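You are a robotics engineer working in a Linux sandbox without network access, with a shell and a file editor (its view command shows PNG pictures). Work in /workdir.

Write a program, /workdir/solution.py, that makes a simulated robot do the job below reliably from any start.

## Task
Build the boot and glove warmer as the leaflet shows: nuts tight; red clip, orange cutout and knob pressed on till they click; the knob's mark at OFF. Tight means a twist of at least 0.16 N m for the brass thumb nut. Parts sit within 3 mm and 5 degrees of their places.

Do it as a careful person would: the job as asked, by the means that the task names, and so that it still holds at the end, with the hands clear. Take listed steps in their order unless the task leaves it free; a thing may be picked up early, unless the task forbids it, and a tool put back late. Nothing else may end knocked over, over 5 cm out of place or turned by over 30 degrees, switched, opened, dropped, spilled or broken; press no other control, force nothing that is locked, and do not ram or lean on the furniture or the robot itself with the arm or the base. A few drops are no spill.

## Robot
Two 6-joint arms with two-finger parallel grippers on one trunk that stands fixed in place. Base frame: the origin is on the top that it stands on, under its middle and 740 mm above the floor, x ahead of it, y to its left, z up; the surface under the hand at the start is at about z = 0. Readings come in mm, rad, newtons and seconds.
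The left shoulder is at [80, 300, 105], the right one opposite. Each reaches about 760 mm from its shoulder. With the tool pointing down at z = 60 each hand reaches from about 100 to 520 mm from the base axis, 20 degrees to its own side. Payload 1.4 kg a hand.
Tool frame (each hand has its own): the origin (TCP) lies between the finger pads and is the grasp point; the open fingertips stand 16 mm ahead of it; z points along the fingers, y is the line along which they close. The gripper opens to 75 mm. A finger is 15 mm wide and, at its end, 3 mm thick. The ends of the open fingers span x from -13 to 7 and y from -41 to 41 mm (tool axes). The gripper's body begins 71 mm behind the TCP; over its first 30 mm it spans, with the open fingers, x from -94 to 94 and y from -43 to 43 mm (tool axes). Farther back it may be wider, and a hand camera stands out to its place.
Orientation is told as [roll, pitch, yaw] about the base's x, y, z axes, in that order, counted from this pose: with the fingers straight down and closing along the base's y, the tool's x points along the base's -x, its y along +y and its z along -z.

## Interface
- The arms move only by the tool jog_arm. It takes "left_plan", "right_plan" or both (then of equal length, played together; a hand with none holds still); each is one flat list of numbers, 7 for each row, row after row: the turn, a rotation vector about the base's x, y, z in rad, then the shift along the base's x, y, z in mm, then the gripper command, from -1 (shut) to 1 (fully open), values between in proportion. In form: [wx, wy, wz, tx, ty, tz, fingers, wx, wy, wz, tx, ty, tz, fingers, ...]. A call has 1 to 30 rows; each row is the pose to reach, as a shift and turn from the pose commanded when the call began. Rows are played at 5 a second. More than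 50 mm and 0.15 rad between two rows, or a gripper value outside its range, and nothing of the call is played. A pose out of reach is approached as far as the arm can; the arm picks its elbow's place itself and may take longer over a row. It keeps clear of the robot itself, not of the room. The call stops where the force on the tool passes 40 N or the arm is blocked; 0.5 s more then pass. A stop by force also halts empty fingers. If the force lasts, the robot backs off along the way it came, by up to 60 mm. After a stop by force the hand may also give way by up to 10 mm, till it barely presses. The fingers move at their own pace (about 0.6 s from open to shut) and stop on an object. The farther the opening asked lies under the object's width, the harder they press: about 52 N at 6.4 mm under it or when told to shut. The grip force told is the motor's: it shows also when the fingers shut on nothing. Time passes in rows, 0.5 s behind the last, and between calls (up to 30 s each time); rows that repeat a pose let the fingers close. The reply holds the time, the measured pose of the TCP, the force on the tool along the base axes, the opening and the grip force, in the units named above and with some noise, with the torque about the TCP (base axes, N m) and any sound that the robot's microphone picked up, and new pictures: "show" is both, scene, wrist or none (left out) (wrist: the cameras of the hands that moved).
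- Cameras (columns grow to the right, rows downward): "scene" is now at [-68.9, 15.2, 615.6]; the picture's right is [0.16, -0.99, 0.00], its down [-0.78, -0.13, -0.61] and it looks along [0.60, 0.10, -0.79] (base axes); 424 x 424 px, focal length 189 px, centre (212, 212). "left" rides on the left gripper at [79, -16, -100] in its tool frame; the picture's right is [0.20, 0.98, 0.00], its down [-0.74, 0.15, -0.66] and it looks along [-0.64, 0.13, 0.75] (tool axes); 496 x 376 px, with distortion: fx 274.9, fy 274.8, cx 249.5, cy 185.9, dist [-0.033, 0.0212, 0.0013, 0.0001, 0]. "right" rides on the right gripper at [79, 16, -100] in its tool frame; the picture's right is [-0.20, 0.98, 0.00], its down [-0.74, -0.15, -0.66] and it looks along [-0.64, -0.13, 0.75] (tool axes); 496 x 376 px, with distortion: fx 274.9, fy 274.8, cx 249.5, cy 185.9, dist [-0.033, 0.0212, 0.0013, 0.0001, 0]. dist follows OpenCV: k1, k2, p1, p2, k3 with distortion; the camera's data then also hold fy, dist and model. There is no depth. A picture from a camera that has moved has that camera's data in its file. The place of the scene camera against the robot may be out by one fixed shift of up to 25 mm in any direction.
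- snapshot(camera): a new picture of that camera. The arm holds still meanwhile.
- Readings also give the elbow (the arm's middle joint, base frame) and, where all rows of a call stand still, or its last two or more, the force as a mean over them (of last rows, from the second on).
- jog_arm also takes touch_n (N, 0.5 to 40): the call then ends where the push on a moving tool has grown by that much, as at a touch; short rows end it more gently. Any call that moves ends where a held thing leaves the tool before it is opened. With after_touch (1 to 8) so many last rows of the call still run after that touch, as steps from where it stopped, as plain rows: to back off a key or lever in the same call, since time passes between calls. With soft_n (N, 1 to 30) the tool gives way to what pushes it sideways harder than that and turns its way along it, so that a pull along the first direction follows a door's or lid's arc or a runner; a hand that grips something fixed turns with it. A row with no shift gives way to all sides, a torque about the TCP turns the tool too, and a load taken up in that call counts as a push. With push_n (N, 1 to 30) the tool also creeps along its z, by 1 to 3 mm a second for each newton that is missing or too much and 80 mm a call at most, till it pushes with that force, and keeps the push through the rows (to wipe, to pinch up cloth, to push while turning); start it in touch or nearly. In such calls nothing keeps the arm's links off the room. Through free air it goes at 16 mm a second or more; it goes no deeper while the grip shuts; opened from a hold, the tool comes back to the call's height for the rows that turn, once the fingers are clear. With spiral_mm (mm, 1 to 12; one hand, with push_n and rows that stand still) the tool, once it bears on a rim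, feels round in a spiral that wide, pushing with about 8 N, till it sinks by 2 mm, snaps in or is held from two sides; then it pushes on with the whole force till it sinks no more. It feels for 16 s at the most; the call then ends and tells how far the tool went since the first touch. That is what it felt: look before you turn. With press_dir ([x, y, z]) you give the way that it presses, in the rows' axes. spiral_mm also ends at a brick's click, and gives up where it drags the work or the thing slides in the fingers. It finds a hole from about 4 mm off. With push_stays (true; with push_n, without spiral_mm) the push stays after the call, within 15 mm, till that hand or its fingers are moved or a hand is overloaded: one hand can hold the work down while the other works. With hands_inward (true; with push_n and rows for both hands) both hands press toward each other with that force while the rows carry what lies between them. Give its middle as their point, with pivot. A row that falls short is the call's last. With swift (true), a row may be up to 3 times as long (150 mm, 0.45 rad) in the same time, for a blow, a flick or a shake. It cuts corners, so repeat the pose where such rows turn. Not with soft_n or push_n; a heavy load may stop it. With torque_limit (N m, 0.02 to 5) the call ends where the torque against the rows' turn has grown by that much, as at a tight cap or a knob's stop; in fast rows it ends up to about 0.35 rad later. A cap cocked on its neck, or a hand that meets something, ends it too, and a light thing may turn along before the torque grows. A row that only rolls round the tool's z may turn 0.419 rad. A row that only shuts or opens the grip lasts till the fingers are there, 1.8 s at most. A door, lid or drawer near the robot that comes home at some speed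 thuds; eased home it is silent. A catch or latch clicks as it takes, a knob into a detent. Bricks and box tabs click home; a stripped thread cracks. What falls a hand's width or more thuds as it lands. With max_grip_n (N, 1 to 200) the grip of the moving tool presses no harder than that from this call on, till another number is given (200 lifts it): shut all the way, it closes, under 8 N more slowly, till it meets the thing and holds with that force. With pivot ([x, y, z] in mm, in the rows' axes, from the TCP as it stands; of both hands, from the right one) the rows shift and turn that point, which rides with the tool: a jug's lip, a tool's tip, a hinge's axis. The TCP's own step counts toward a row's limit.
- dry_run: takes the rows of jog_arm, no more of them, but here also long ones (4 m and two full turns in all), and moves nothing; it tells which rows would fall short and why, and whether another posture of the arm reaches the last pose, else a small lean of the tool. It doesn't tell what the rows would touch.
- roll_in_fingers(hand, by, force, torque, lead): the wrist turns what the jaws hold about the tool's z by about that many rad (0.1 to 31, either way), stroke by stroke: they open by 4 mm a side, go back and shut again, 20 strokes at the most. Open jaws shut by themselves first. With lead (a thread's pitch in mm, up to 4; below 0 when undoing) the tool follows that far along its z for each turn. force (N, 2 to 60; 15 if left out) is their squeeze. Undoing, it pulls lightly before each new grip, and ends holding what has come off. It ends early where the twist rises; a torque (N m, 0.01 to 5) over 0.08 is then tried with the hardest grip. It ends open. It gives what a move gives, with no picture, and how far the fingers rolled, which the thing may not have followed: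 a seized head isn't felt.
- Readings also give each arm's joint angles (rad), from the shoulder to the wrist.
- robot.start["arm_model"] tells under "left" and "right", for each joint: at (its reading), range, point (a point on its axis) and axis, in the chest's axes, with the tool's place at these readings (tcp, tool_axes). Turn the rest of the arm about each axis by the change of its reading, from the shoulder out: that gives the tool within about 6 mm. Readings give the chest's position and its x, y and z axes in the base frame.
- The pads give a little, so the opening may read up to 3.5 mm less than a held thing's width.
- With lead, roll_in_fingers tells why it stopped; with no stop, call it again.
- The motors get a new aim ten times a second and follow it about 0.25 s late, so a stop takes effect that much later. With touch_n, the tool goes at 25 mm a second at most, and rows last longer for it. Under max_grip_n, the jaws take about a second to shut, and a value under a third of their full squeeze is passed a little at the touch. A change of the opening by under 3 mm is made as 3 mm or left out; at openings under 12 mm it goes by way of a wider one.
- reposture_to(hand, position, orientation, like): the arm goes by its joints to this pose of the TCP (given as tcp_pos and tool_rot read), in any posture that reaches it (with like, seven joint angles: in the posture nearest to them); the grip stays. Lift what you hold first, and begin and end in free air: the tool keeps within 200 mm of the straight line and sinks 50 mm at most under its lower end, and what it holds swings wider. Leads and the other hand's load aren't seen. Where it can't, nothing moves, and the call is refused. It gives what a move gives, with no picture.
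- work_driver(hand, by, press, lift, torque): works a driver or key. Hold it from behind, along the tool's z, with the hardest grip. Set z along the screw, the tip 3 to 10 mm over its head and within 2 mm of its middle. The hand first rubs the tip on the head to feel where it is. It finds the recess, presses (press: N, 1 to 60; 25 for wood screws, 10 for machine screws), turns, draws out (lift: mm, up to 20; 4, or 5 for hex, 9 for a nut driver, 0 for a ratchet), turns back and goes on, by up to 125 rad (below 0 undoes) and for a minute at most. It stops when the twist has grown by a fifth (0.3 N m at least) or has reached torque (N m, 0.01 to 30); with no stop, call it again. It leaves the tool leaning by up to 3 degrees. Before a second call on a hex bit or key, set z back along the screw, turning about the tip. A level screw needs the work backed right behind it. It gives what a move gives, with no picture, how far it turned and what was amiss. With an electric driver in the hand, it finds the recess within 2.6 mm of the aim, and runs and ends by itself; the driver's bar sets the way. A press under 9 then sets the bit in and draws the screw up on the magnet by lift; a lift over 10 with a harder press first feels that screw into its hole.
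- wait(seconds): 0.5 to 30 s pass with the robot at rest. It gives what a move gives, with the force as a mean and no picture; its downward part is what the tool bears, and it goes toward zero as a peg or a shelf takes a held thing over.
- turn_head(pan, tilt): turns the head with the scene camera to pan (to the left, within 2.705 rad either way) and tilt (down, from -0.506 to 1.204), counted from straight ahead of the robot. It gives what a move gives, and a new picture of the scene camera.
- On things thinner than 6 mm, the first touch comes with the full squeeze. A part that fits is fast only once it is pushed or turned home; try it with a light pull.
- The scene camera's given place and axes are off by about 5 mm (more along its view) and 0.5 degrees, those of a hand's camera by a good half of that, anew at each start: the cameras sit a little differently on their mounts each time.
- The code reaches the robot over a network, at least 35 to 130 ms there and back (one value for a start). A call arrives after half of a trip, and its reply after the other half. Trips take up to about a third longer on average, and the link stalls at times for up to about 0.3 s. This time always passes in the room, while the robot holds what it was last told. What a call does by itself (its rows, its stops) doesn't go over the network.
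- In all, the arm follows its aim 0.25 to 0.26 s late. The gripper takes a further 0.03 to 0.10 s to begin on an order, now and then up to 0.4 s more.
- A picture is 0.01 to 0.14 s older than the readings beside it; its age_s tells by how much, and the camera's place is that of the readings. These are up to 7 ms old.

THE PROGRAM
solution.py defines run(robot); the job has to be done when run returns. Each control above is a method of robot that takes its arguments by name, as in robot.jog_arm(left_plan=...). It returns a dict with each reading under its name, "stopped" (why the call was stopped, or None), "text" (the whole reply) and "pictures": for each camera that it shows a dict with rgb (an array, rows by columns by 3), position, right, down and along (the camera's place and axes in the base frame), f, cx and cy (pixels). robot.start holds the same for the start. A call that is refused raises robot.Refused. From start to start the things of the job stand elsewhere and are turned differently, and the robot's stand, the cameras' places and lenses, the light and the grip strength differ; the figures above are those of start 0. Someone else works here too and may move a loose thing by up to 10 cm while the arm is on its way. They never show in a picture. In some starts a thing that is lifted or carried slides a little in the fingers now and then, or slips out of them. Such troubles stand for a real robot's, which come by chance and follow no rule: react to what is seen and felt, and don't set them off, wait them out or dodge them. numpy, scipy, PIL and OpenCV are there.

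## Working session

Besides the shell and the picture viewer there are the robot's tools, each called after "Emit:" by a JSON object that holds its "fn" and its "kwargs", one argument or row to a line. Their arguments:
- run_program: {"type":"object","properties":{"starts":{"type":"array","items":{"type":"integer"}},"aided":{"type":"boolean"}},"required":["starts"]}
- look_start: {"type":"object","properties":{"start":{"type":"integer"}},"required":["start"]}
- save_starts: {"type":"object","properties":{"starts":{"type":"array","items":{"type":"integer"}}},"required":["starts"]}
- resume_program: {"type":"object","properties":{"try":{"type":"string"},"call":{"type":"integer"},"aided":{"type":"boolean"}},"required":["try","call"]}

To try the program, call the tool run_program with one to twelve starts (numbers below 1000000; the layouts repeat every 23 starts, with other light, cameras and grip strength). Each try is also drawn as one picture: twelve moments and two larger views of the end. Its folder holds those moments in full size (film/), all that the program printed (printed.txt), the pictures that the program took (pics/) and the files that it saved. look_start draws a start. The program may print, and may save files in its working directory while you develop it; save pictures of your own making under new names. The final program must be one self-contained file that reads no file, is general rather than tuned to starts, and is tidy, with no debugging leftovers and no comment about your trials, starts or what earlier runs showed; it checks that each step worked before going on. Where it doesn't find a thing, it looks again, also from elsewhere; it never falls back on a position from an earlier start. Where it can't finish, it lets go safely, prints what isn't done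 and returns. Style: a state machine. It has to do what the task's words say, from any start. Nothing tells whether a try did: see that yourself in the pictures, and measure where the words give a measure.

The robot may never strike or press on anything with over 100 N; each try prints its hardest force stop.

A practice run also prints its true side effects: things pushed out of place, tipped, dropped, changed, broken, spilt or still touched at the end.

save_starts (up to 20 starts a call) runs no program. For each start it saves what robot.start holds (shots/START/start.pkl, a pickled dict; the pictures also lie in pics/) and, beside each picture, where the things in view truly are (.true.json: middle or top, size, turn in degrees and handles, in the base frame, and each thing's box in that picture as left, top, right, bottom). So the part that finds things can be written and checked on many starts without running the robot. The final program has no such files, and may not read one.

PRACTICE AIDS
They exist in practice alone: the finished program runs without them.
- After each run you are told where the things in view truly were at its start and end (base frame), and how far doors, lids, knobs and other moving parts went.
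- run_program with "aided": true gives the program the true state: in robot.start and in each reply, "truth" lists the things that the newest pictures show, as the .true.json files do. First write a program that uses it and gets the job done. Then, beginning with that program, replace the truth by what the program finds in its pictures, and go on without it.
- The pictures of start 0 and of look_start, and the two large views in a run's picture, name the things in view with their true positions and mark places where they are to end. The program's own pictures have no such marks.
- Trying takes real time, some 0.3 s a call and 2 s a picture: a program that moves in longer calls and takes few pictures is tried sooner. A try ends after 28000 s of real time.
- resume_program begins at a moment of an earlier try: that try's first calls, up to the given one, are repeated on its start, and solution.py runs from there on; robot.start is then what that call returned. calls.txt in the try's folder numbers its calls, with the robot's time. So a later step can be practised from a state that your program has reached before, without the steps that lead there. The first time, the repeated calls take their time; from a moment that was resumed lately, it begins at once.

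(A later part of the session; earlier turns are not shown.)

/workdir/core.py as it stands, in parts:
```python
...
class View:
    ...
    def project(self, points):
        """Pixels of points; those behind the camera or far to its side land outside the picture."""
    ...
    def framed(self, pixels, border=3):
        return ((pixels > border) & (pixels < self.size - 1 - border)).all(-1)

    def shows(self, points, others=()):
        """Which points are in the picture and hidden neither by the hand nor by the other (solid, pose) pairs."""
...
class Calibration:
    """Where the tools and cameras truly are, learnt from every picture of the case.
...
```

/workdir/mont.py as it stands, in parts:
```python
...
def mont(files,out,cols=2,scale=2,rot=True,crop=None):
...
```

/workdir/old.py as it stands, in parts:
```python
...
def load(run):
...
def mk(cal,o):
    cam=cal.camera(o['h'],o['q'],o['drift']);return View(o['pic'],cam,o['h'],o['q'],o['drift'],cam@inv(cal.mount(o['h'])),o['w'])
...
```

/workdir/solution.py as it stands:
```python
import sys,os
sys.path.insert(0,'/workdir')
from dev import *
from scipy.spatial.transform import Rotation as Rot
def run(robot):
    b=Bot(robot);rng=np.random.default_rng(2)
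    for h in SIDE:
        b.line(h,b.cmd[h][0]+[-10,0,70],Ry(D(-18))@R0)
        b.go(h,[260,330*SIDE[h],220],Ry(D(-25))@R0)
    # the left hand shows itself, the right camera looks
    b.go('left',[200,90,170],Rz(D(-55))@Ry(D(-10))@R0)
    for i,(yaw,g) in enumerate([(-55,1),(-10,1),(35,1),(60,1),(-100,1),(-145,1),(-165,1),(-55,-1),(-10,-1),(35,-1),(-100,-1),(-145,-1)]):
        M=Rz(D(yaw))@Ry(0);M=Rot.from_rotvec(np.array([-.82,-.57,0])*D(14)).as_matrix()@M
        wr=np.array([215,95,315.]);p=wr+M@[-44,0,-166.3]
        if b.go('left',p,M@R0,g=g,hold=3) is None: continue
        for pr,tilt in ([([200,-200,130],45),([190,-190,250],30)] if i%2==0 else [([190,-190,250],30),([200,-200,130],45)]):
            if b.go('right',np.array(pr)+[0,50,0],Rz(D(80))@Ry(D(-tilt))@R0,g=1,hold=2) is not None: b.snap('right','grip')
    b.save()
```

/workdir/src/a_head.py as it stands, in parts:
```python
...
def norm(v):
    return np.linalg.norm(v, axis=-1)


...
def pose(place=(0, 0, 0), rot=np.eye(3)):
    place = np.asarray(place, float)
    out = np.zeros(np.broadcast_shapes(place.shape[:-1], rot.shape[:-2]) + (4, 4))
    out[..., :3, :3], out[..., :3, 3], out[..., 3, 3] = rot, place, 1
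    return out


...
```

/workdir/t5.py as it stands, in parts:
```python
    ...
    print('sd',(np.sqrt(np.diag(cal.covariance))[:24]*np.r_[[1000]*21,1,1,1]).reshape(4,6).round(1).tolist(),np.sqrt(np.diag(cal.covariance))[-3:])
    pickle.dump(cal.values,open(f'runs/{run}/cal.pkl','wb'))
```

```bash
cd /workdir && cat dev.py mont.py ortho.py geo.py fitgeo.py t4.py tab.py; ls v runs runs/006_start0 | head -100; python3 tab.py | head -150
```

```text
import numpy as np,pickle,time
from kin import *
np.set_printoptions(precision=2,suppress=True,linewidth=170)
D=np.radians
class Bot:
    def __init__(s,robot):
        s.r=robot;s.last=dict(robot.start);s.g={'left':1.,'right':1.};s.log=[];s.n=0
        s.cmd={h:s.pose(h) for h in SIDE};s.qc={h:ik(h,*s.cmd[h],s.q(h))[0] for h in SIDE}
    def call(s,name,tag=None,**k):
        t=time.time();r=getattr(s.r,name)(**k);s.n+=1
        if 'left_tcp_pos' in r or 'right_tcp_pos' in r: s.last={**s.last,**r}
        s.log.append(dict(name=name,k=k,r=r,tag=tag,qc={h:s.qc[h].copy() for h in SIDE},dt=time.time()-t,last={a:b for a,b in s.last.items() if a not in('pictures','arm_model','text')}))
        if r.get('stopped'): print('STOP',s.n,name,r['stopped'])
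        if 'out of reach' in r['text']: print('REACH',s.n,[l for l in r['text'].split('\n') if 'reach' in l])
        return r
    def q(s,h): return np.delete(s.last[h+'_joint angles'],2)
    def pose(s,h): return np.array(s.last[h+'_tcp_pos']),rpy2R(s.last[h+'_tool_rot'])
    def rows(s,h,qs,g=None,**k):
        if g is not None: s.g[h]=g
        for i in range(0,len(qs),30):
            p0,Ra=s.cmd[h];rows=[]
            for q in qs[i:i+30]:
                p,R=fk(h,q);rows+=[*Rot.from_matrix(R@Ra.T).as_rotvec(),*(p-p0),s.g[h]]
            s.cmd[h]=(p,R);s.qc[h]=np.array(q)
            r=s.call('jog_arm',**{h+'_plan':[float(x) for x in rows]},**(k if i+30>=len(qs) else {}))
        return r
    def goq(s,h,q,g=None,hold=0,step=35,**k):
        q0=s.qc[h];n=1
        while True:
            qs=[q0+(q-q0)*i/n for i in range(n+1)];P=[fk(h,x) for x in qs]
            if all(np.linalg.norm(a[0]-b[0])<step and Rot.from_matrix(a[1]@b[1].T).magnitude()<.14 for a,b in zip(P,P[1:])): break
            n+=1
        return s.rows(h,qs[1:]+[q]*hold,g,**k)
    def go(s,h,p,R,**k):
        ok,q=reach(h,p,R,s.qc[h])
        if not ok or q[2]<.32: print('unreachable',p,q);return None
        return s.goq(h,q,**k)
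    def line(s,h,p,R=None,step=20,hold=0,**k):
        p0,Ra=s.cmd[h];R=Ra if R is None else R;w=Rot.from_matrix(R@Ra.T).as_rotvec();p=np.array(p,float)
        n=int(max(1,np.ceil(np.linalg.norm(p-p0)/step),np.ceil(np.linalg.norm(w)/.13)));q=s.qc[h];qs=[]
        for i in range(1,n+1):
            q,_=ik(h,p0+(p-p0)*i/n,rv(w*i/n)@Ra,q);qs.append(q)
        return s.rows(h,qs+[q]*hold,**k)
    def snap(s,c,tag=None): return s.call('snapshot',tag,camera=c)
    def save(s): pickle.dump((s.r.start,s.log),open('log.pkl','wb'))
import sys,cv2,numpy as np,glob
def mont(files,out,cols=2,scale=2,rot=True,crop=None):
    ims=[]
    for f in files:
        im=cv2.imread(f) if isinstance(f,str) else f
        if crop: im=im[crop[1]:crop[3],crop[0]:crop[2]]
        if rot: im=im[::-1,::-1]
        im=cv2.resize(im,None,fx=scale,fy=scale,interpolation=cv2.INTER_CUBIC)
        if isinstance(f,str): cv2.putText(im,f.split('/')[-1][:-4],(3,14),0,.5,(0,255,255),1)
        ims.append(im)
    H=max(i.shape[0] for i in ims);W=max(i.shape[1] for i in ims)
    ims=[cv2.copyMakeBorder(i,0,H-i.shape[0],0,W-i.shape[1],0) for i in ims]
    while len(ims)%cols: ims.append(np.zeros_like(ims[0]))
    cv2.imwrite(out,np.vstack([np.hstack(ims[i:i+cols]) for i in range(0,len(ims),cols)]))
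if __name__=='__main__':
    run,cols,scale=sys.argv[1],int(sys.argv[2]),float(sys.argv[3])
    fs=[glob.glob(f'{run}/pics/{int(n):03d}_*.png')[0] for n in sys.argv[4:]]
    mont(fs,'v/m.png',cols,scale)
from sfm import *
def gauge(Rs,Ps,X,g,c=np.array([345,205,0.])):
    Rg=rv(np.array(g[:3])*.01);f=lambda p:(p-c)@Rg.T*(1+g[6]*.01)+c+g[3:6]
    return Rg@Rs,f(Ps),f(X)
def proj(v,P):
    c=(P-v['p'])@v['R'];x=c[...,:2]/c[...,2:];r2=(x**2).sum(-1,keepdims=True)
    xd=x*(1-.033*r2+.0212*r2**2)+np.stack([2*.0013*x[...,0]*x[...,1]+.0001*(r2[...,0]+2*x[...,0]**2),.0013*(r2[...,0]+2*x[...,1]**2)+2*.0001*x[...,0]*x[...,1]],-1)
    return xd*[274.9,274.8]+[249.5,185.9],c[...,2]
def mosaic(V,M,P):
    ims=[]
    for v in V:
        uv,z=proj(v,P);uv=uv.astype(np.float32)
        im=cv2.remap(v['rgb'],uv[...,0],uv[...,1],cv2.INTER_CUBIC).astype(np.float32)
        ok=cv2.remap(1-M[(v['h'],round(v['w']/10))],uv[...,0],uv[...,1],cv2.INTER_NEAREST)*(z>0)
        w=ok/np.maximum(z,50)**3;ims.append((im*w[...,None],w))
    return (sum(a for a,b in ims)/(sum(b for a,b in ims)[...,None]+1e-12)).clip(0,255).astype(np.uint8)
def plane(V,M,z,x0,x1,y0,y1,s=4,c=(345,205),tick=20):
    xs=np.arange(x1,x0,-1/s);ys=np.arange(y1,y0,-1/s);Y,Xg=np.meshgrid(ys,xs)
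    im=mosaic(V,M,np.stack([Xg+c[0],Y+c[1],Xg*0+z],-1))[:,:,::-1].copy()
    for y in range(int(np.ceil(y0/tick))*tick,y1,tick):
        u=int(round((y1-y)*s));cv2.putText(im,str(y),(u-10,12),0,.4,(0,0,255),1)
        for x in range(int(np.ceil(x0/tick))*tick,x1,tick): im[max(0,int(round((x1-x)*s))-1):int(round((x1-x)*s))+2,max(u-1,0):u+2]=(0,0,255)
    for x in range(int(np.ceil(x0/tick))*tick,x1,tick): cv2.putText(im,str(x),(0,int((x1-x)*s)+4),0,.4,(0,0,255),1)
    cv2.putText(im,f'z={z}',(40,30),0,.6,(0,255,255),1)
    return im
if __name__=='__main__':
    run='005_start5';V=load(run);Rs,Ps,X,cnt=pickle.load(open(f'runs/{run}/sfm.pkl','rb'));M=masks(V)
    Rs,Ps,X=gauge(Rs,Ps,X,np.array([-0.56,-2.17,1.07,11.82,-3.32,-8.14,1.85]))
    for v,R,p in zip(V,Rs,Ps): v['R']=R;v['p']=p
    Y=X-[345,205,0];s=(np.abs(Y[:,0])<75)&(np.abs(Y[:,1])<125)
    print(np.histogram(Y[s,2],np.arange(-20,100,2)))
    s=(Y[:,0]<-85)&(Y[:,0]>-130)&(np.abs(Y[:,1])<55);print(np.percentile(Y[s,2],[10,30,50,70,90]))
    s=(Y[:,0]>200)&(np.abs(Y[:,1])<200)&(Y[:,2]>20);A=np.c_[np.ones(s.sum()),Y[s,1:]];w=np.ones(s.sum())
    for i in range(20): c=np.linalg.lstsq(A*w[:,None],Y[s,0]*w,rcond=None)[0];w=1/np.sqrt(1+(A@c-Y[s,0])**2)
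    print('leaflet',c*[1,1000,1000])
    cv2.imwrite('v/m.png',np.vstack([np.hstack([plane(V,M,z,-140,95,-140,140,3) for z in zz]) for zz in [(8,22),(30,62)]]))
import numpy as np,cv2
from scipy.spatial.transform import Rotation as Rot
def unit(v): return v/np.maximum(np.linalg.norm(v,axis=-1,keepdims=True),1e-9)
def prim_edges(kind,a,eye,n0=None,gap=3.):
    """samples of one primitive; a: box lo,hi or tube x,y,z0,z1,ro,ri"""
    n0=a if n0 is None else n0;P=[];T=[]
    if kind=='b':
        for k in range(3):
            L=n0[3+k]-n0[k]
            if L<3.5: continue
            n=max(1,int((L-2)/gap));t=(1+(L-2)*(np.arange(n)+.5)/n)/L
            i,j=(k+1)%3,(k+2)%3
            for u in (a[i],a[3+i]):
                for v in (a[j],a[3+j]):
                    p=np.zeros((n,3));p[:,i]=u;p[:,j]=v;p[:,k]=a[k]+t*(a[3+k]-a[k]);P.append(p);T.append(np.tile(np.eye(3)[k],(n,1)))
    elif kind=='t':
        for k in (4,5):
            if n0[k]<=0: continue
            n=max(12,int(2*np.pi*n0[k]/gap));t=np.arange(n)*2*np.pi/n
            for z in a[2:4]:
                P.append(np.c_[a[0]+a[k]*np.cos(t),a[1]+a[k]*np.sin(t),np.full(n,z)]);T.append(np.c_[-np.sin(t),np.cos(t),0*t])
        d=eye[:2]-a[:2];L=n0[3]-n0[2];n=max(1,int(L/gap*1.5));t=(np.arange(n)+.5)/n
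        for s in(-1,1):
            b=np.arctan2(d[1],d[0])+s*np.arccos(min(1,a[4]/np.linalg.norm(d)))
            P.append(np.c_[np.full(n,a[0]+a[4]*np.cos(b)),np.full(n,a[1]+a[4]*np.sin(b)),a[2]+t*(a[3]-a[2])]);T.append(np.tile([0,0,1.],(n,1)))
    elif kind=='s':
        d=eye-a[:3];L=np.linalg.norm(d);d=d/L;u=unit(np.cross(d,[0.01,0,1]));v=np.cross(d,u);t=np.arange(40)*np.pi/20
        c=a[:3]+d*a[3]**2/L;r=a[3]*np.sqrt(1-(a[3]/L)**2)
        P.append(c+r*(np.outer(np.cos(t),u)+np.outer(np.sin(t),v)));T.append(np.outer(-np.sin(t),u)+np.outer(np.cos(t),v))
    return np.vstack(P),np.vstack(T)
def blocked(prims,P,eye,e=.08):
    d=eye-P;d=np.where(np.abs(d)<1e-9,1e-9,d);hit=np.zeros(len(P),bool)
    for kind,a in prims:
        if kind=='b':
            t0=(a[:3]+e-P)/d;t1=(a[3:]-e-P)/d
            hit|=np.maximum(np.minimum(t0,t1).max(1),0)<np.minimum(np.maximum(t0,t1).min(1),1)
        elif kind=='t':
            o=P[:,:2]-a[:2];A=(d[:,:2]**2).sum(1);B=(o*d[:,:2]).sum(1)/A
            def span(r):
                s=np.sqrt(np.maximum(B*B-((o*o).sum(1)-r*r)/A,0));return -B-s,-B+s
            z0=(a[2]+e-P[:,2])/d[:,2];z1=(a[3]-e-P[:,2])/d[:,2];s0,s1=span(a[4]-e)
            t0=np.maximum(np.maximum(np.minimum(z0,z1),s0),0);t1=np.minimum(np.maximum(z0,z1),s1);h=t0<t1
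            if a[5]>0: i0,i1=span(a[5]+e);h&=(t0<i0)|(t1>i1)
            hit|=h
        elif kind=='s':
            o=P-a[:3];t=np.clip(-(o*d).sum(1)/(d*d).sum(1),0,1);hit|=np.linalg.norm(o+d*t[:,None],axis=1)<a[3]-e
    return hit
def inside(prims,P):
    h=np.zeros(P.shape[:-1],bool)
    for kind,a in prims:
        if kind=='b': h|=((P>a[:3])&(P<a[3:])).all(-1)
        elif kind=='t': r=np.linalg.norm(P[...,:2]-a[:2],axis=-1);h|=(r<a[4])&(r>=a[5])&(P[...,2]>a[2])&(P[...,2]<a[3])
        elif kind=='s': h|=np.linalg.norm(P-a[:3],axis=-1)<a[3]
    return h
def gradients(rgb,s=.6):
    f=cv2.GaussianBlur(rgb.astype(np.float32),(0,0),s)
    return cv2.Scharr(f,-1,1,0,scale=1/32),cv2.Scharr(f,-1,0,1,scale=1/32)
def search(G,uv,n,R):
    s=np.arange(-R,R+.01,.25 if R<3 else .5);q=(uv[:,None]+n[:,None]*s[:,None]).astype(np.float32)
    g=sum(cv2.remap(a,q[...,0],q[...,1],cv2.INTER_CUBIC)*n[:,k,None,None] for k,a in enumerate(G))
    g=np.sqrt((g*g).mean(-1));pk=np.zeros_like(g);pk[:,1:-1]=g[:,1:-1]*((g[:,1:-1]>g[:,:-2])&(g[:,1:-1]>=g[:,2:]))
    i=np.argmax(np.sqrt(pk)*np.exp(-.5*(s/R*1.3)**2),1).clip(1,len(s)-2);k=np.arange(len(g))
    a,b,c=g[k,i-1],g[k,i],g[k,i+1]
    return s[i]+(s[1]-s[0])*np.clip(.5*(a-c)/np.minimum(a-2*b+c,-1e-6),-.5,.5),pk[k,i]
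from ortho import *
from geo import *
def samples(v,M,prims,nom,pose=None,occ=()):
    R,p=pose if pose is not None else (np.eye(3),np.zeros(3))
    eye=(v['p']-p)@R;out=[]
    for i,((k,a),(_,n0)) in enumerate(zip(prims,nom)):
        P,T=prim_edges(k,a,eye,n0,2.5 if np.ptp(n0)<200 else 6)
        J=np.stack([(prim_edges(k,a+np.eye(len(a))[j]*.01,eye,n0,2.5 if np.ptp(n0)<200 else 6)[0]-P)*100 for j in range(len(a))],-1)
        if k!='b': J=np.pad(J,((0,0),(0,0),(0,6-J.shape[2])))
        out.append((P,T,J,np.full(len(P),i)))
    P,T,J,I=[np.concatenate(x) for x in zip(*out)]
    u=unit(np.cross(T,[.001,.002,1]));u=np.where((np.abs(T[:,2])>.99)[:,None],[1.,0,0],u);w=np.cross(T,u)
    cnt=sum(inside(prims,P+.6*(a*u+b*w)).astype(int) for a in(-1,1) for b in(-1,1))
    boxy=np.array([prims[i][0]=='b' for i in I])
    ok=~blocked(list(prims)+list(occ),P,eye)&((cnt%2==1)|~boxy)
    W=P@R.T+p;uv,z=proj(v,W);ok&=(z>30)&(uv[:,0]>4)&(uv[:,0]<491)&(uv[:,1]>4)&(uv[:,1]<371)
    m=M[(v['h'],round(v['w']/10))];ok[ok]&=m[uv[ok,1].astype(int),uv[ok,0].astype(int)]==0
    W,T,J,I,uv=W[ok],T[ok]@R.T,R@J[ok],I[ok],uv[ok]
    if not ok.any(): return None
    A=np.stack([(proj(v,W+np.eye(3)[k]*.01)[0]-uv)*100 for k in range(3)],-1)
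    t=unit(np.einsum('nij,nj->ni',A,T));n=np.c_[-t[:,1],t[:,0]]
    return W,uv,n,np.einsum('ni,nij->nj',n,A),J,I
def fit(V,M,prims,pose,sched,free_cam=False,free=True,occ=(),show=True):
    nom=[(k,a.copy()) for k,a in prims];prims=[(k,a.copy()) for k,a in prims]
    for v in V:
        if 'G' not in v: v['G']=gradients(v['rgb'])
    for R,mode in sched:
        n=len(prims)*6 if mode=='p' else 7;H=np.zeros((n,n));g=np.zeros(n);rs=[]
        for v in V:
            s=samples(v,M,prims,nom,pose,occ)
            if s is None: continue
            W,uv,nn,A,J,I=s;d,st=search(v['G'],uv,nn,R);w=np.minimum(st/8,1)**2/(1+(d/(R*.3))**2);rs.append(d[w>.1])
            if mode=='p':
                Jf=np.zeros((len(d),len(prims),6));Jf[np.arange(len(d)),I]=np.einsum('ni,nij->nj',A,J);Jf=Jf.reshape(len(d),-1)
            else:
                c=W-pose[1];Jf=np.c_[np.cross(c,A)*.01,A,(A*c).sum(1)*.01]
            if mode=='c':
                x=np.linalg.solve(Jf[:,:6].T@(Jf[:,:6]*w[:,None])+np.eye(6)*.3,Jf[:,:6].T@(w*d));Rg=rv(-x[:3]*.01)
                v['R']=Rg@v['R'];v['p']=Rg@(v['p']-pose[1])+pose[1]-x[3:];continue
            H+=Jf.T@(Jf*w[:,None]);g+=Jf.T@(w*d)
        if mode=='p':
            x=np.linalg.solve(H+np.eye(n)*3,g).reshape(-1,6);sd=np.diag(np.linalg.inv(H+np.eye(n)*.1)).reshape(-1,6)**.5
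            prims=[(k,a+x[i,:len(a)]) for i,(k,a) in enumerate(prims)]
        elif mode=='g':
            x=np.linalg.solve(H,g);Rg=rv(-x[:3]*.01)
            for v in V: v['R']=Rg@v['R'];v['p']=Rg@(v['p']-pose[1])*(1-x[6]*.01)+pose[1]-x[3:6]
        elif mode=='o':
            k=[2,3,4];x=np.zeros(7);x[k]=np.linalg.solve(H[np.ix_(k,k)]+np.eye(3)*5,g[k]);pose=(rv(x[:3]*.01)@pose[0],pose[1]+x[3:6])
        if show: print(mode,R,np.median(np.abs(np.concatenate(rs))).round(3),x if mode in'go' else '')
    if any(m=='p' for _,m in sched):
        for i,(k,a) in enumerate(prims): print(k,' '.join(f'{x:7.2f}'+('?' if s>.25 else ' ') for x,s in zip(a,sd[i])))
    return prims,pose
def overlay(v,M,prims,pose,sc=2,occ=()):
    im=cv2.resize(v['rgb'][:,:,::-1],None,fx=sc,fy=sc,interpolation=cv2.INTER_CUBIC);s=samples(v,M,prims,prims,pose,occ)
    if s is not None:
        for u in s[1]: cv2.circle(im,tuple(int(x) for x in ((u+.5)*sc-.5)*16),12,(0,0,255),-1,cv2.LINE_AA,4)
    return im
def B(*a): return ('b',np.array([a[0],a[2],a[4],a[1],a[3],a[5]],float))
def T(x,y,z0,z1,ro,ri=0): return ('t',np.array([x,y,z0,z1,ro,ri],float))
def S(x,y,z,r): return ('s',np.array([x,y,z,r],float))
from fitgeo import *
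from mont import mont
V=load('006_start0')
def crops(tgt,size,n=6,h=None,out=220,V=V):
    c=[]
    for v in V:
        uv,z=proj(v,np.array(tgt,float))
        if z<60 or not(25<uv[0]<470 and 25<uv[1]<260): continue
        if uv[1]>130 and (v['w']>5 and 20<uv[0]<480 or abs(uv[0]-(215 if v['h']=='right' else 280))<(uv[1]-100)*.8): continue
        r=int(size*275/z);im=cv2.copyMakeBorder(v['rgb'][:,:,::-1],200,200,200,200,0)[int(uv[1])+200-r:int(uv[1])+200+r,int(uv[0])+200-r:int(uv[0])+200+r]
        if im.size: c.append((z,cv2.resize(im,(out,out),interpolation=cv2.INTER_CUBIC)))
    c.sort(key=lambda x:x[0]);c=[x[1] for x in c[:n]]
    return c+[np.zeros((out,out,3),np.uint8)]*(n-len(c))
if __name__=='__main__':
    ims=[]
    for t,s in [((446,-179,20),48),((455,-275,26),50),((455,-330,26),50),((519,-432,23),50),((443,-376,14),32),((460,-443,8),32),((285,-195,16),32),((285,-285,32),45)]: ims+=crops(t,s,8,out=230)
    mont(ims,'v/m.png',8,1)
import json,glob,collections
by=collections.defaultdict(list)
for s in range(23):
    seen={}
    for c in ['scene','left','right']:
        for t in json.load(open(f'shots/{s}/pics/000_{c}.true.json'))['things']:
            seen[(t['name'],tuple(t['centre']))]=t
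    for t in seen.values(): by[t['name']].append((s,t))
for n,l in by.items():
    print(n,l[0][1]['size'],len(l),set(k for s,t in l for k in t))
    print('   ',' | '.join(f"{s}:{t['centre'][0]:.0f},{t['centre'][1]:.0f},{t['centre'][2]:.0f} y{t['yaw']:.0f}"+(f" T{t['tilt']}" if t['tilt'] else '') for s,t in l))
runs:
002_start1
004_start0
005_start5
006_start0
007_start0

runs/006_start0:
cal.pkl
calls.txt
film
film.png
log.pkl
pics
printed.txt
solution.py

v:
m.png
m1.png
s0.png
sc0.png
sc1.png
white fan wheel [56.0, 56.0, 28.0] 23 {'yaw', 'centre', 'size', 'foot_top_z', 'name', 'box', 'tilt'}
    0:446,-179,20 y9 | 1:445,5,20 y-90 | 2:445,-145,20 y-90 | 3:445,-95,20 y-90 | 4:461,-383,20 y-33 | 5:450,-11,20 y-127 | 6:445,5,20 y-90 | 7:445,5,20 y-90 | 8:445,5,20 y-90 | 9:407,-128,20 y-117 | 10:445,5,20 y-90 | 11:445,5,20 y-90 | 12:445,5,20 y-90 | 13:445,5,20 y-90 | 14:395,-45,20 y-90 | 15:445,5,20 y-90 | 16:445,5,20 y-90 | 17:445,5,20 y-90 | 18:395,-95,20 y-90 | 19:445,-95,20 y-90 | 20:459,20,20 y-166 | 21:445,-395,20 y-90 | 22:468,6,20 y-5
copper heater block [24.0, 56.0, 40.0] 23 {'yaw', 'centre', 'size', 'foot_top_z', 'name', 'box', 'tilt'}
    0:455,-275,26 y-90 | 1:452,-52,26 y98 | 2:332,-369,26 y-86 | 3:478,-163,26 y-94 | 4:455,-475,26 y-90 | 5:455,-75,26 y-90 | 6:461,-134,26 y133 | 7:494,-60,26 y71 | 8:460,-117,26 y6 | 9:441,-392,23 y177 T7 | 10:476,-71,26 y119 | 11:455,-75,26 y-90 | 12:437,-124,26 y149 | 13:472,-112,26 y-121 | 14:441,-127,26 y29 | 15:544,-89,12 y153 T90 | 16:519,-96,20 y-7 | 17:441,-86,26 y-70 | 18:353,-364,12 y-80 T90 | 19:499,-356,12 y-62 T90 | 20:473,-92,26 y-80 | 21:455,-475,26 y-90 | 22:455,-75,26 y-90
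green dust filter [12.0, 56.0, 46.0] 23 {'yaw', 'centre', 'size', 'foot_top_z', 'name', 'box', 'tilt'}
    0:455,-330,29 y-90 | 1:516,-87,23 y-16 | 2:455,-280,29 y-90 | 3:345,-355,6 y-61 T90 | 4:385,-637,23 y-92 | 5:496,-149,29 y124 | 6:304,-260,6 y-93 T90 | 7:524,-136,6 y64 T90 | 8:343,-253,9 y90 T93 | 9:423,-264,29 y92 | 10:384,-150,29 y-88 | 11:446,-256,6 y92 T90 | 12:528,-103,9 y0 T92 | 13:361,-239,23 y-106 | 14:289,-295,23 y-100 | 15:534,-157,6 y-8 T90 | 16:491,-161,29 y-108 | 17:535,-118,6 y-91 T90 | 18:402,-190,29 y-170 | 19:495,-238,29 y-61 | 20:389,-165,29 y-150 | 21:460,-549,29 y-78 | 22:495,-127,29 y-28
black charcoal filter [16.0, 56.0, 46.0] 23 {'yaw', 'centre', 'size', 'foot_top_z', 'name', 'box', 'tilt'}
    0:519,-432,23 y-9 | 1:496,-155,29 y100 | 2:486,-391,23 y106 | 3:473,-344,23 y83 | 4:455,-585,29 y-90 | 5:474,-216,29 y106 | 6:516,-222,23 y155 | 7:409,-203,29 y153 | 8:537,-73,8 y-12 T90 | 9:349,-340,29 y8 | 10:448,-216,29 y143 | 11:381,-260,8 y119 T90 | 12:507,-59,28 y98 T12 | 13:455,-185,29 y-90 | 14:483,-251,11 y26 T92 | 15:439,-168,29 y-90 | 16:485,-216,29 y-97 | 17:532,-209,8 y-1 T90 | 18:341,-272,29 y-36 | 19:455,-285,29 y-90 | 20:493,-255,8 y-27 T90 | 21:455,-585,29 y-90 | 22:455,-185,29 y-90
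black warmer deck [260.0, 160.0, 32.0] 23 {'yaw', 'centre', 'size', 'foot_top_z', 'name', 'tilt'}
    0:261,396,22 y82 | 1:200,539,22 y30 | 2:235,423,22 y81 | 3:275,395,22 y-90 | 4:210,74,22 y160 | 5:239,502,22 y67 | 6:220,508,22 y-131 | 7:201,503,22 y-103 | 8:212,543,22 y-129 | 9:225,345,22 y-90 | 10:275,495,22 y-90 | 11:224,533,22 y113 | 12:251,546,22 y-88 | 13:193,488,22 y-178 | 14:173,522,22 y-68 | 15:220,525,22 y60 | 16:206,533,22 y116 | 17:211,571,22 y-107 | 18:225,395,22 y-90 | 19:275,395,22 y-90 | 20:198,500,22 y169 | 21:214,63,22 y178 | 22:181,515,22 y-31 T2
long air pipe [32.0, 32.0, 150.0] 41 {'yaw', 'centre', 'size', 'foot_top_z', 'name', 'tilt'}
    0:478,452,75 y67 | 0:421,293,81 y-12 | 1:594,677,16 y-86 T90 | 2:496,447,81 y-3 | 2:485,330,81 y-131 | 3:493,412,81 y-55 | 3:517,517,75 y-179 | 4:436,330,15 y177 T90 | 4:486,167,81 y-82 | 5:574,699,15 y133 T90 | 5:444,441,81 y119 | 6:517,529,75 y-79 | 6:597,593,15 y89 T90 | 7:415,727,16 y-180 T90 | 7:588,562,16 y89 T90 | 8:599,621,15 y-88 T90 | 9:400,478,81 y-60 | 9:438,356,81 y34 | 10:601,586,15 y89 T90 | 10:597,505,15 y88 T90 | 11:440,577,81 y78 | 11:410,507,81 y1 | 12:489,548,81 y-28 | 13:479,727,16 y180 T90 | 13:518,535,75 y20 | 14:348,450,81 y-39 | 15:409,451,81 y130 | 15:474,652,75 y164 | 16:435,568,81 y-9 | 16:493,512,81 y124 | 17:490,653,75 y-152 | 17:465,525,81 y-90 | 18:467,428,75 y119 | 19:599,477,15 y90 T90 | 19:474,379,81 y78 | 20:440,618,81 y-33 | 20:587,488,15 y91 T90 | 21:514,323,16 y156 T90 | 21:392,223,81 y62 T1 | 22:494,612,81 y-80 | 22:424,724,15 y3 T90
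blue boot nozzle [40.0, 40.0, 52.0] 40 {'yaw', 'centre', 'size', 'foot_top_z', 'name', 'tilt'}
    0:408,388,32 y70 | 0:389,174,32 y180 | 1:400,555,32 y-90 | 1:412,378,32 y-109 | 2:402,452,32 y0 | 2:470,240,32 y-79 | 3:401,436,32 y139 | 3:400,335,32 y-90 | 4:392,135,32 y-2 | 4:405,3,32 y95 | 5:515,493,29 y97 T12 | 5:472,208,32 y30 | 6:400,435,32 y-90 | 7:391,392,32 y-87 | 8:514,518,30 y-114 T12 | 8:466,154,32 y-145 | 9:369,346,32 y-101 | 9:417,193,32 y173 | 10:424,563,32 y-75 | 10:400,435,32 y-90 | 11:529,472,26 y172 | 11:472,383,32 y77 | 12:469,243,32 y94 | 13:397,395,32 y132 | 14:471,466,26 y-58 | 14:350,385,32 y-90 | 15:397,541,32 y129 | 15:407,384,32 y-24 | 16:398,492,32 y116 | 16:400,395,32 y-2 | 17:394,469,32 y-163 | 17:407,388,32 y-86 | 18:450,554,26 y177 | 18:351,301,32 y171 | 19:414,317,32 y-85 | 20:471,350,32 y10 | 21:510,139,30 y-23 T16 | 21:400,35,32 y-90 | 22:434,513,32 y56 | 22:400,435,32 y-90
short air pipe [26.0, 26.0, 90.0] 39 {'yaw', 'centre', 'size', 'foot_top_z', 'name', 'tilt'}
    0:496,279,51 y57 | 0:483,45,51 y-63 | 1:456,571,51 y-95 | 1:480,326,51 y21 | 2:411,352,51 y-10 | 2:476,167,51 y-32 | 3:394,273,51 y-77 | 4:519,218,45 y-161 | 4:476,-146,51 y160 | 5:397,381,51 y133 | 6:519,474,45 y121 | 6:468,235,51 y-28 | 7:421,452,51 y-78 | 7:486,169,51 y-174 | 8:398,441,51 y-135 | 8:479,220,51 y136 | 9:349,290,51 y156 | 9:405,126,51 y-92 | 10:484,128,51 y94 | 11:463,493,51 y95 | 11:466,184,51 y7 | 12:439,450,51 y1 | 12:482,306,51 y133 | 13:465,349,51 y73 | 14:434,314,51 y-114 | 15:518,522,45 y-109 | 15:456,314,51 y-113 | 16:455,324,51 y91 | 17:513,538,45 y168 | 17:466,194,51 y106 | 18:387,424,51 y-163 | 18:431,49,51 y-36 | 19:417,389,51 y-97 | 19:474,143,51 y179 | 20:514,611,45 y-12 | 20:466,422,51 y-63 | 21:454,77,51 y-78 | 21:455,-123,51 y84 | 22:457,159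,51 y157
yellow glove nozzle [34.0, 34.0, 52.0] 46 {'yaw', 'centre', 'size', 'foot_top_z', 'name', 'box', 'tilt'}
    0:285,-285,32 y-90 | 0:285,-365,32 y-90 | 1:285,-85,32 y-90 | 1:281,-186,32 y-37 | 2:285,-235,32 y-90 | 2:218,-338,32 y99 | 3:285,-185,32 y-90 | 3:268,-292,32 y-124 | 4:285,-485,32 y-90 | 4:285,-565,32 y-90 | 5:285,-85,32 y-90 | 5:230,-190,32 y82 | 6:285,-85,32 y-90 | 6:213,-167,32 y-160 | 7:285,-85,32 y-90 | 7:285,-165,32 y-90 | 8:285,-85,32 y-90 | 8:297,-191,32 y-52 | 9:235,-235,32 y-90 | 9:235,-315,32 y-90 | 10:204,-178,32 y145 | 10:274,-184,32 y168 | 11:285,-85,32 y-90 | 11:285,-165,32 y-90 | 12:285,-85,32 y-90 | 12:192,-168,32 y89 | 13:198,-183,32 y68 | 13:285,-165,32 y-90 | 14:235,-135,32 y-90 | 14:261,-232,32 y-90 | 15:285,-85,32 y-90 | 15:274,-186,32 y25 | 16:205,-194,32 y166 | 16:303,-181,32 y-111 | 17:308,-190,32 y143 | 17:205,-176,32 y-66 | 18:235,-185,32 y-90 | 18:235,-265,32 y-90 | 19:285,-185,32 y-90 | 19:230,-271,32 y22 | 20:285,-85,32 y-90 | 20:162,-181,17 y90 T90 | 21:214,-562,32 y85 | 21:270,-588,32 y125 | 22:285,-85,32 y-90 | 22:256,-175,32 y-14
red fan clip [16.0, 16.0, 12.0] 7 {'yaw', 'centre', 'size', 'foot_top_z', 'name', 'box', 'tilt'}
    0:490,-79,12 y125 | 2:460,-92,12 y175 | 7:476,109,12 y-153 | 12:457,128,12 y-140 | 15:462,194,12 y163 | 16:472,93,12 y82 | 20:459,170,12 y58
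orange thermal cutout [16.0, 16.0, 30.0] 20 {'yaw', 'centre', 'size', 'foot_top_z', 'name', 'box', 'tilt'}
    0:443,-376,14 y-137 T90 | 1:418,-265,8 y-47 T90 | 3:460,-304,14 y146 T90 | 4:455,-553,14 y130 T90 | 7:505,-240,8 y-157 T90 | 8:518,-217,8 y80 T90 | 9:380,-393,8 y27 T90 | 10:420,-84,14 y-61 T90 | 11:357,-167,14 y156 T90 | 12:317,-231,11 y-42 T104 | 13:515,-217,8 y53 T90 | 14:386,-179,14 y60 T90 | 15:461,-218,14 y76 T90 | 16:427,-154,14 y81 T90 | 17:375,-45,21 y-90 | 18:284,-265,14 y164 T90 | 19:327,-254,14 y-44 T90 | 20:415,-78,14 y135 T90 | 21:511,-620,8 y-111 T90 | 22:315,-290,8 y-93 T90
brass thumb nut [30.0, 30.0, 16.0] 44 {'yaw', 'centre', 'size', 'foot_top_z', 'name', 'box', 'tilt'}
    0:460,-443,8 y171 | 1:375,-110,14 y-90 | 1:375,-180,14 y-90 | 2:413,-393,8 y85 | 2:413,-321,14 y-163 | 3:442,-229,14 y-4 | 3:349,-263,14 y48 | 4:485,-630,11 y-147 T22 | 4:351,-573,14 y117 | 5:375,-110,14 y-90 | 5:406,-205,14 y-153 | 6:386,-235,8 y103 | 6:441,-197,14 y-118 | 7:428,-136,14 y101 | 7:356,-245,8 y173 | 8:375,-110,14 y-90 | 8:451,-241,8 y160 | 9:325,-260,14 y-90 | 9:298,-394,8 y-39 | 10:327,-240,8 y40 | 10:385,-244,8 y146 | 11:469,-176,14 y98 | 11:519,-177,8 y65 | 12:517,-241,8 y151 | 12:380,-233,9 y10 T6 | 13:392,-165,14 y92 | 13:441,-237,8 y173 | 14:325,-160,14 y-90 | 14:366,-286,8 y127 | 15:519,-224,8 y162 | 16:351,-243,8 y-14 | 16:460,-109,14 y-25 | 17:375,-110,14 y-90 | 17:363,-193,14 y6 | 18:325,-210,14 y-90 | 18:469,-337,8 y55 | 19:364,-294,14 y-86 | 19:421,-329,11 y-82 T29 | 20:322,-241,8 y98 | 20:477,-169,14 y148 | 21:405,-634,9 y-178 T5 | 21:338,-640,8 y169 | 22:449,-236,8 y-52 | 22:364,-216,14 y60
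white timer knob [28.0, 28.0, 19.0] 12 {'yaw', 'centre', 'size', 'foot_top_z', 'name', 'tilt'}
    1:285,5,16 y-90 | 3:285,-95,16 y-90 | 5:296,-154,16 y8 | 6:285,5,16 y-90 | 8:285,5,16 y-90 | 10:285,5,16 y-90 | 12:285,5,16 y-90 | 13:285,5,16 y-90 | 14:163,-242,16 y17 | 18:172,-286,16 y-86 | 19:285,-95,16 y-90 | 22:285,5,16 y-90
grey warmer case [260.0, 210.0, 82.0] 2 {'yaw', 'centre', 'size', 'foot_top_z', 'name', 'tilt'}
    5:320,205,47 y-90 | 6:320,205,47 y-90
brown parts board [850.0, 310.0, 22.0] 2 {'yaw', 'centre', 'size', 'foot_top_z', 'name', 'box', 'tilt'}
    13:345,205,11 y-90 | 14:295,155,11 y-90
```

View /workdir/start0/pics/000_scene.png

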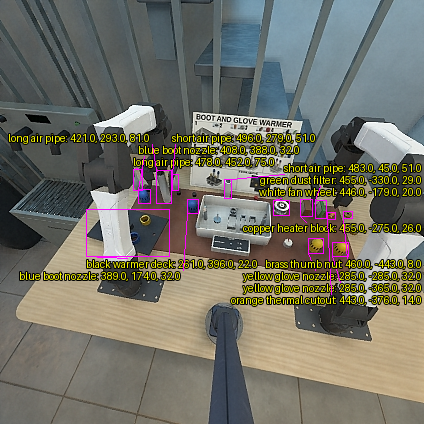

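```bash
cd /workdir && cat > t6.py <<'E'
from old import *
from mont import mont
run='006_start0'
mounts,O=load(run);cal=Calibration(mounts,pose([345,5,0]));cal.values=pickle.load(open(f'runs/{run}/cal.pkl','rb'))
print(cal.values[-3:])
V=[mk(cal,o) for o in O]
def crops(tgt,size,n=6,out=220,sel=None):
    c=[]
    for i,v in enumerate(V):
        if sel is not None and i not in sel: continue
        P=np.array([tgt],float)
        if not v.shows(P)[0]: continue
        uv=v.project(P)[0];z=norm(P[0]-v.eye)
        if not v.framed(uv,20): continue
        r=int(size*275/z);im=cv2.copyMakeBorder(v.rgb[:,:,::-1],300,300,300,300,0)[int(uv[1])+300-r:int(uv[1])+300+r,int(uv[0])+300-r:int(uv[0])+300+r]
        if im.size:
            im=cv2.resize(im,(out,out),interpolation=cv2.INTER_CUBIC)[::-1,::-1].copy();cv2.putText(im,f'{i} d{z:.0f}',(2,12),0,.45,(0,255,255),1);c.append((z,im))
    c.sort(key=lambda x:x[0]);c=[x[1] for x in c[:n]]
    return c+[np.zeros((out,out,3),np.uint8)]*(n-len(c))
if __name__=='__main__':
    ims=[]
    for t,s in [((446,-179,20),44),((455,-275,26),46),((455,-330,26),46),((519,-432,23),46),((443,-376,14),28),((460,-443,8),28),((490,-79,12),24),((285,-195,16),28),((285,-285,32),40)]: ims+=crops(t,s,7,out=220)
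    mont(ims,'v/m.png',7,1,rot=False)
E
python3 t6.py; cat runs/006_start0/solution.py
```

```text
[  0.03 345.49  13.6 ]
import sys,os
sys.path.insert(0,'/workdir')
from dev import *
def views(b,h,rng,tgts,n,zmin,dist,ok_fn,yaws,g=None,tag='cal',tilts=(-20,35)):
    k=0;tries=0
    while k<n and tries<3000:
        tries+=1
        yaw=rng.uniform(*yaws);tilt=rng.uniform(*tilts);side=rng.uniform(-15,15)
        R=Rz(D(yaw))@Ry(D(-tilt))@Rx(D(side))@R0
        d=R@np.array([-.40,.1*SIDE[h],.9]);tgt=np.array(tgts[k%len(tgts)],float)
        cam=tgt-d*rng.uniform(*dist);p=cam-R@[79,-16*SIDE[h],-100]
        ok,q=reach(h,p,R)
        if not ok or q[2]<.4 or p[2]<zmin or not ok_fn(p) or np.any(q<LO+.05) or np.any(q>HI-.05): continue
        path=[fk(h,b.qc[h]+(q-b.qc[h])*t)[0] for t in np.linspace(0,1,10)]
        if min(x[2] for x in path[1:])<min(zmin-8,path[0][2]): continue
        b.goq(h,q,g=[1,-1,0][k%3] if g is None else g,hold=2);b.snap(h,tag);k+=1
def run(robot):
    b=Bot(robot);rng=np.random.default_rng(1);h='left'
    b.line(h,b.cmd[h][0]+[0,0,50])
    b.go(h,[230,400,220],Rz(D(30))@Ry(D(-25))@R0)
    h='right';b.line(h,b.cmd[h][0]+[0,0,20])
    views(b,h,rng,[(345,5,20)],12,140,(230,330),lambda p:p[0]<400 and p[1]<50,(-30,110),tilts=(-20,20))
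    views(b,h,rng,[(446,-179,20),(455,-275,26),(455,-330,26),(443,-376,14),(500,-432,20),(420,-443,8),(285,-285,30),(285,-195,16)],32,88,(160,230),lambda p:p[1]<-170 and p[0]<500,(-130,110),g=-1)
    b.go(h,[300,-300,160],Ry(D(-20))@R0)
    # the left camera looks at the right gripper
    h='left'
    views(b,h,rng,[(345,5,20)],8,160,(230,330),lambda p:p[0]<350 and p[1]<200,(-110,0),tilts=(0,20))
    views(b,h,rng,[(261,396,20),(261,330,20),(261,460,20)],15,110,(190,300),lambda p:p[0]<300 and p[1]>280,(-90,140),g=-1,tilts=(-20,20))
    views(b,h,rng,[(408,388,30),(421,293,120),(389,174,30),(496,279,60)],8,190,(200,330),lambda p:p[0]<420 and p[1]>150,(-60,60),g=-1,tilts=(10,50))
    b.save()
```

View /workdir/v/m.png

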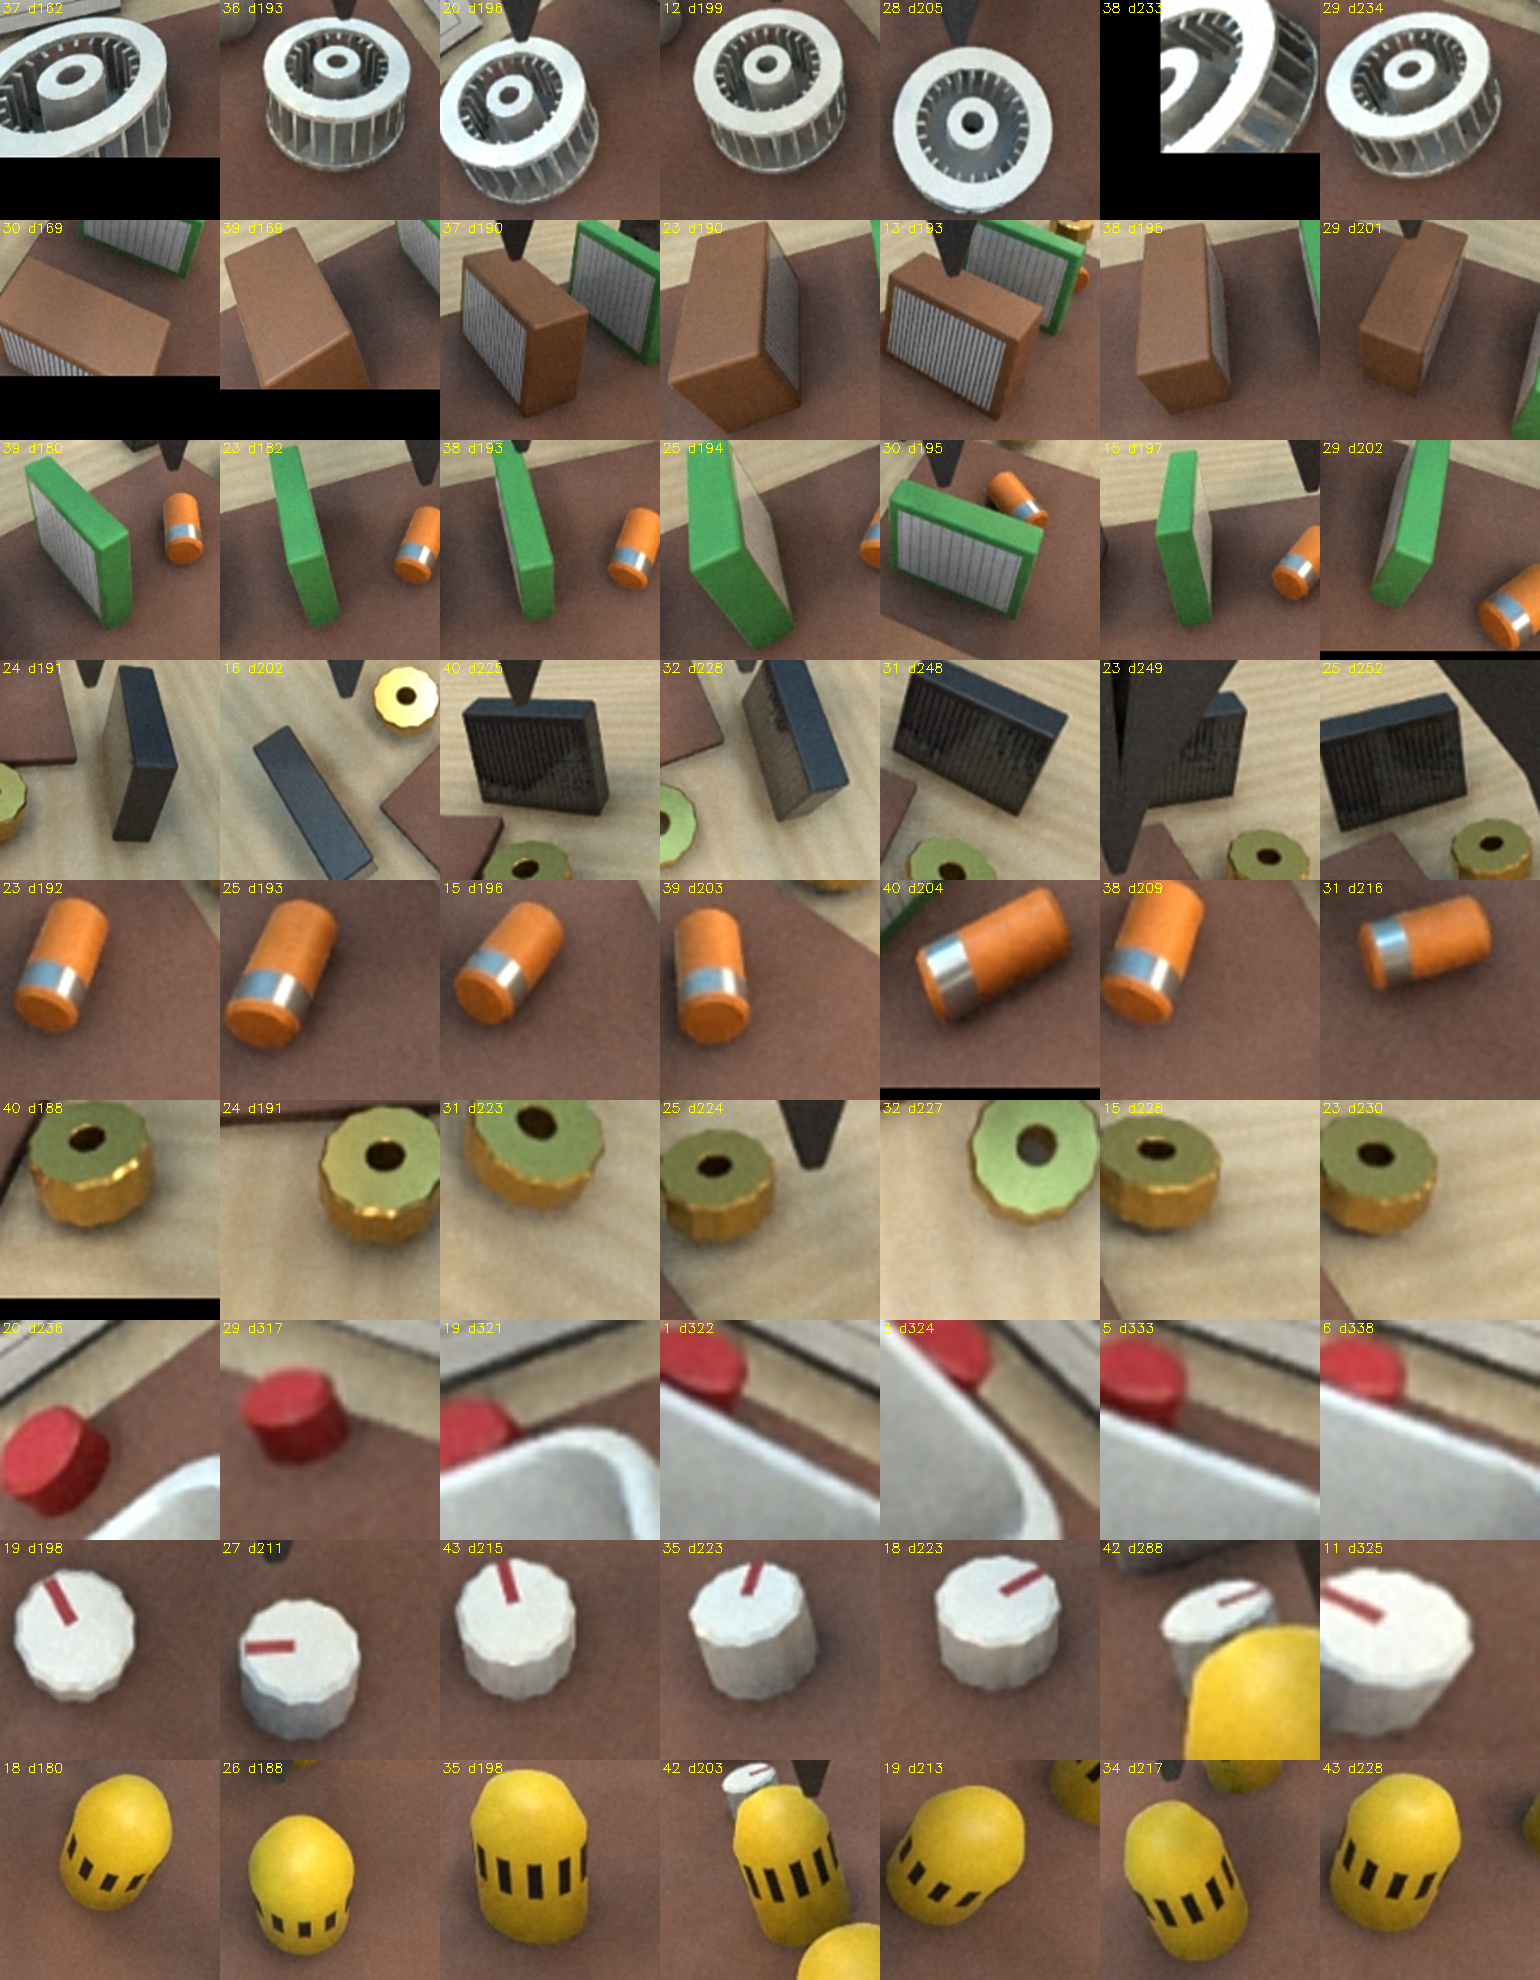

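```bash
cd /workdir && cat > t7.py <<'E'
from t6 import *
ims=[]
for t,s in [((261,396,16),150)]: 
    ims+=crops(t,s,9,out=500)
mont(ims,'v/m.png',3,1,rot=False)
ims=[]
for t,s in [((408,388,32),45),((389,174,32),45),((421,293,130),45),((496,279,60),55),((483,45,60),55),((478,452,75),90)]: ims+=crops(t,s,6,out=250)
mont(ims,'v/m1.png',6,1,rot=False)
E
python3 t7.py
```

```text
[  0.03 345.49  13.6 ]
```

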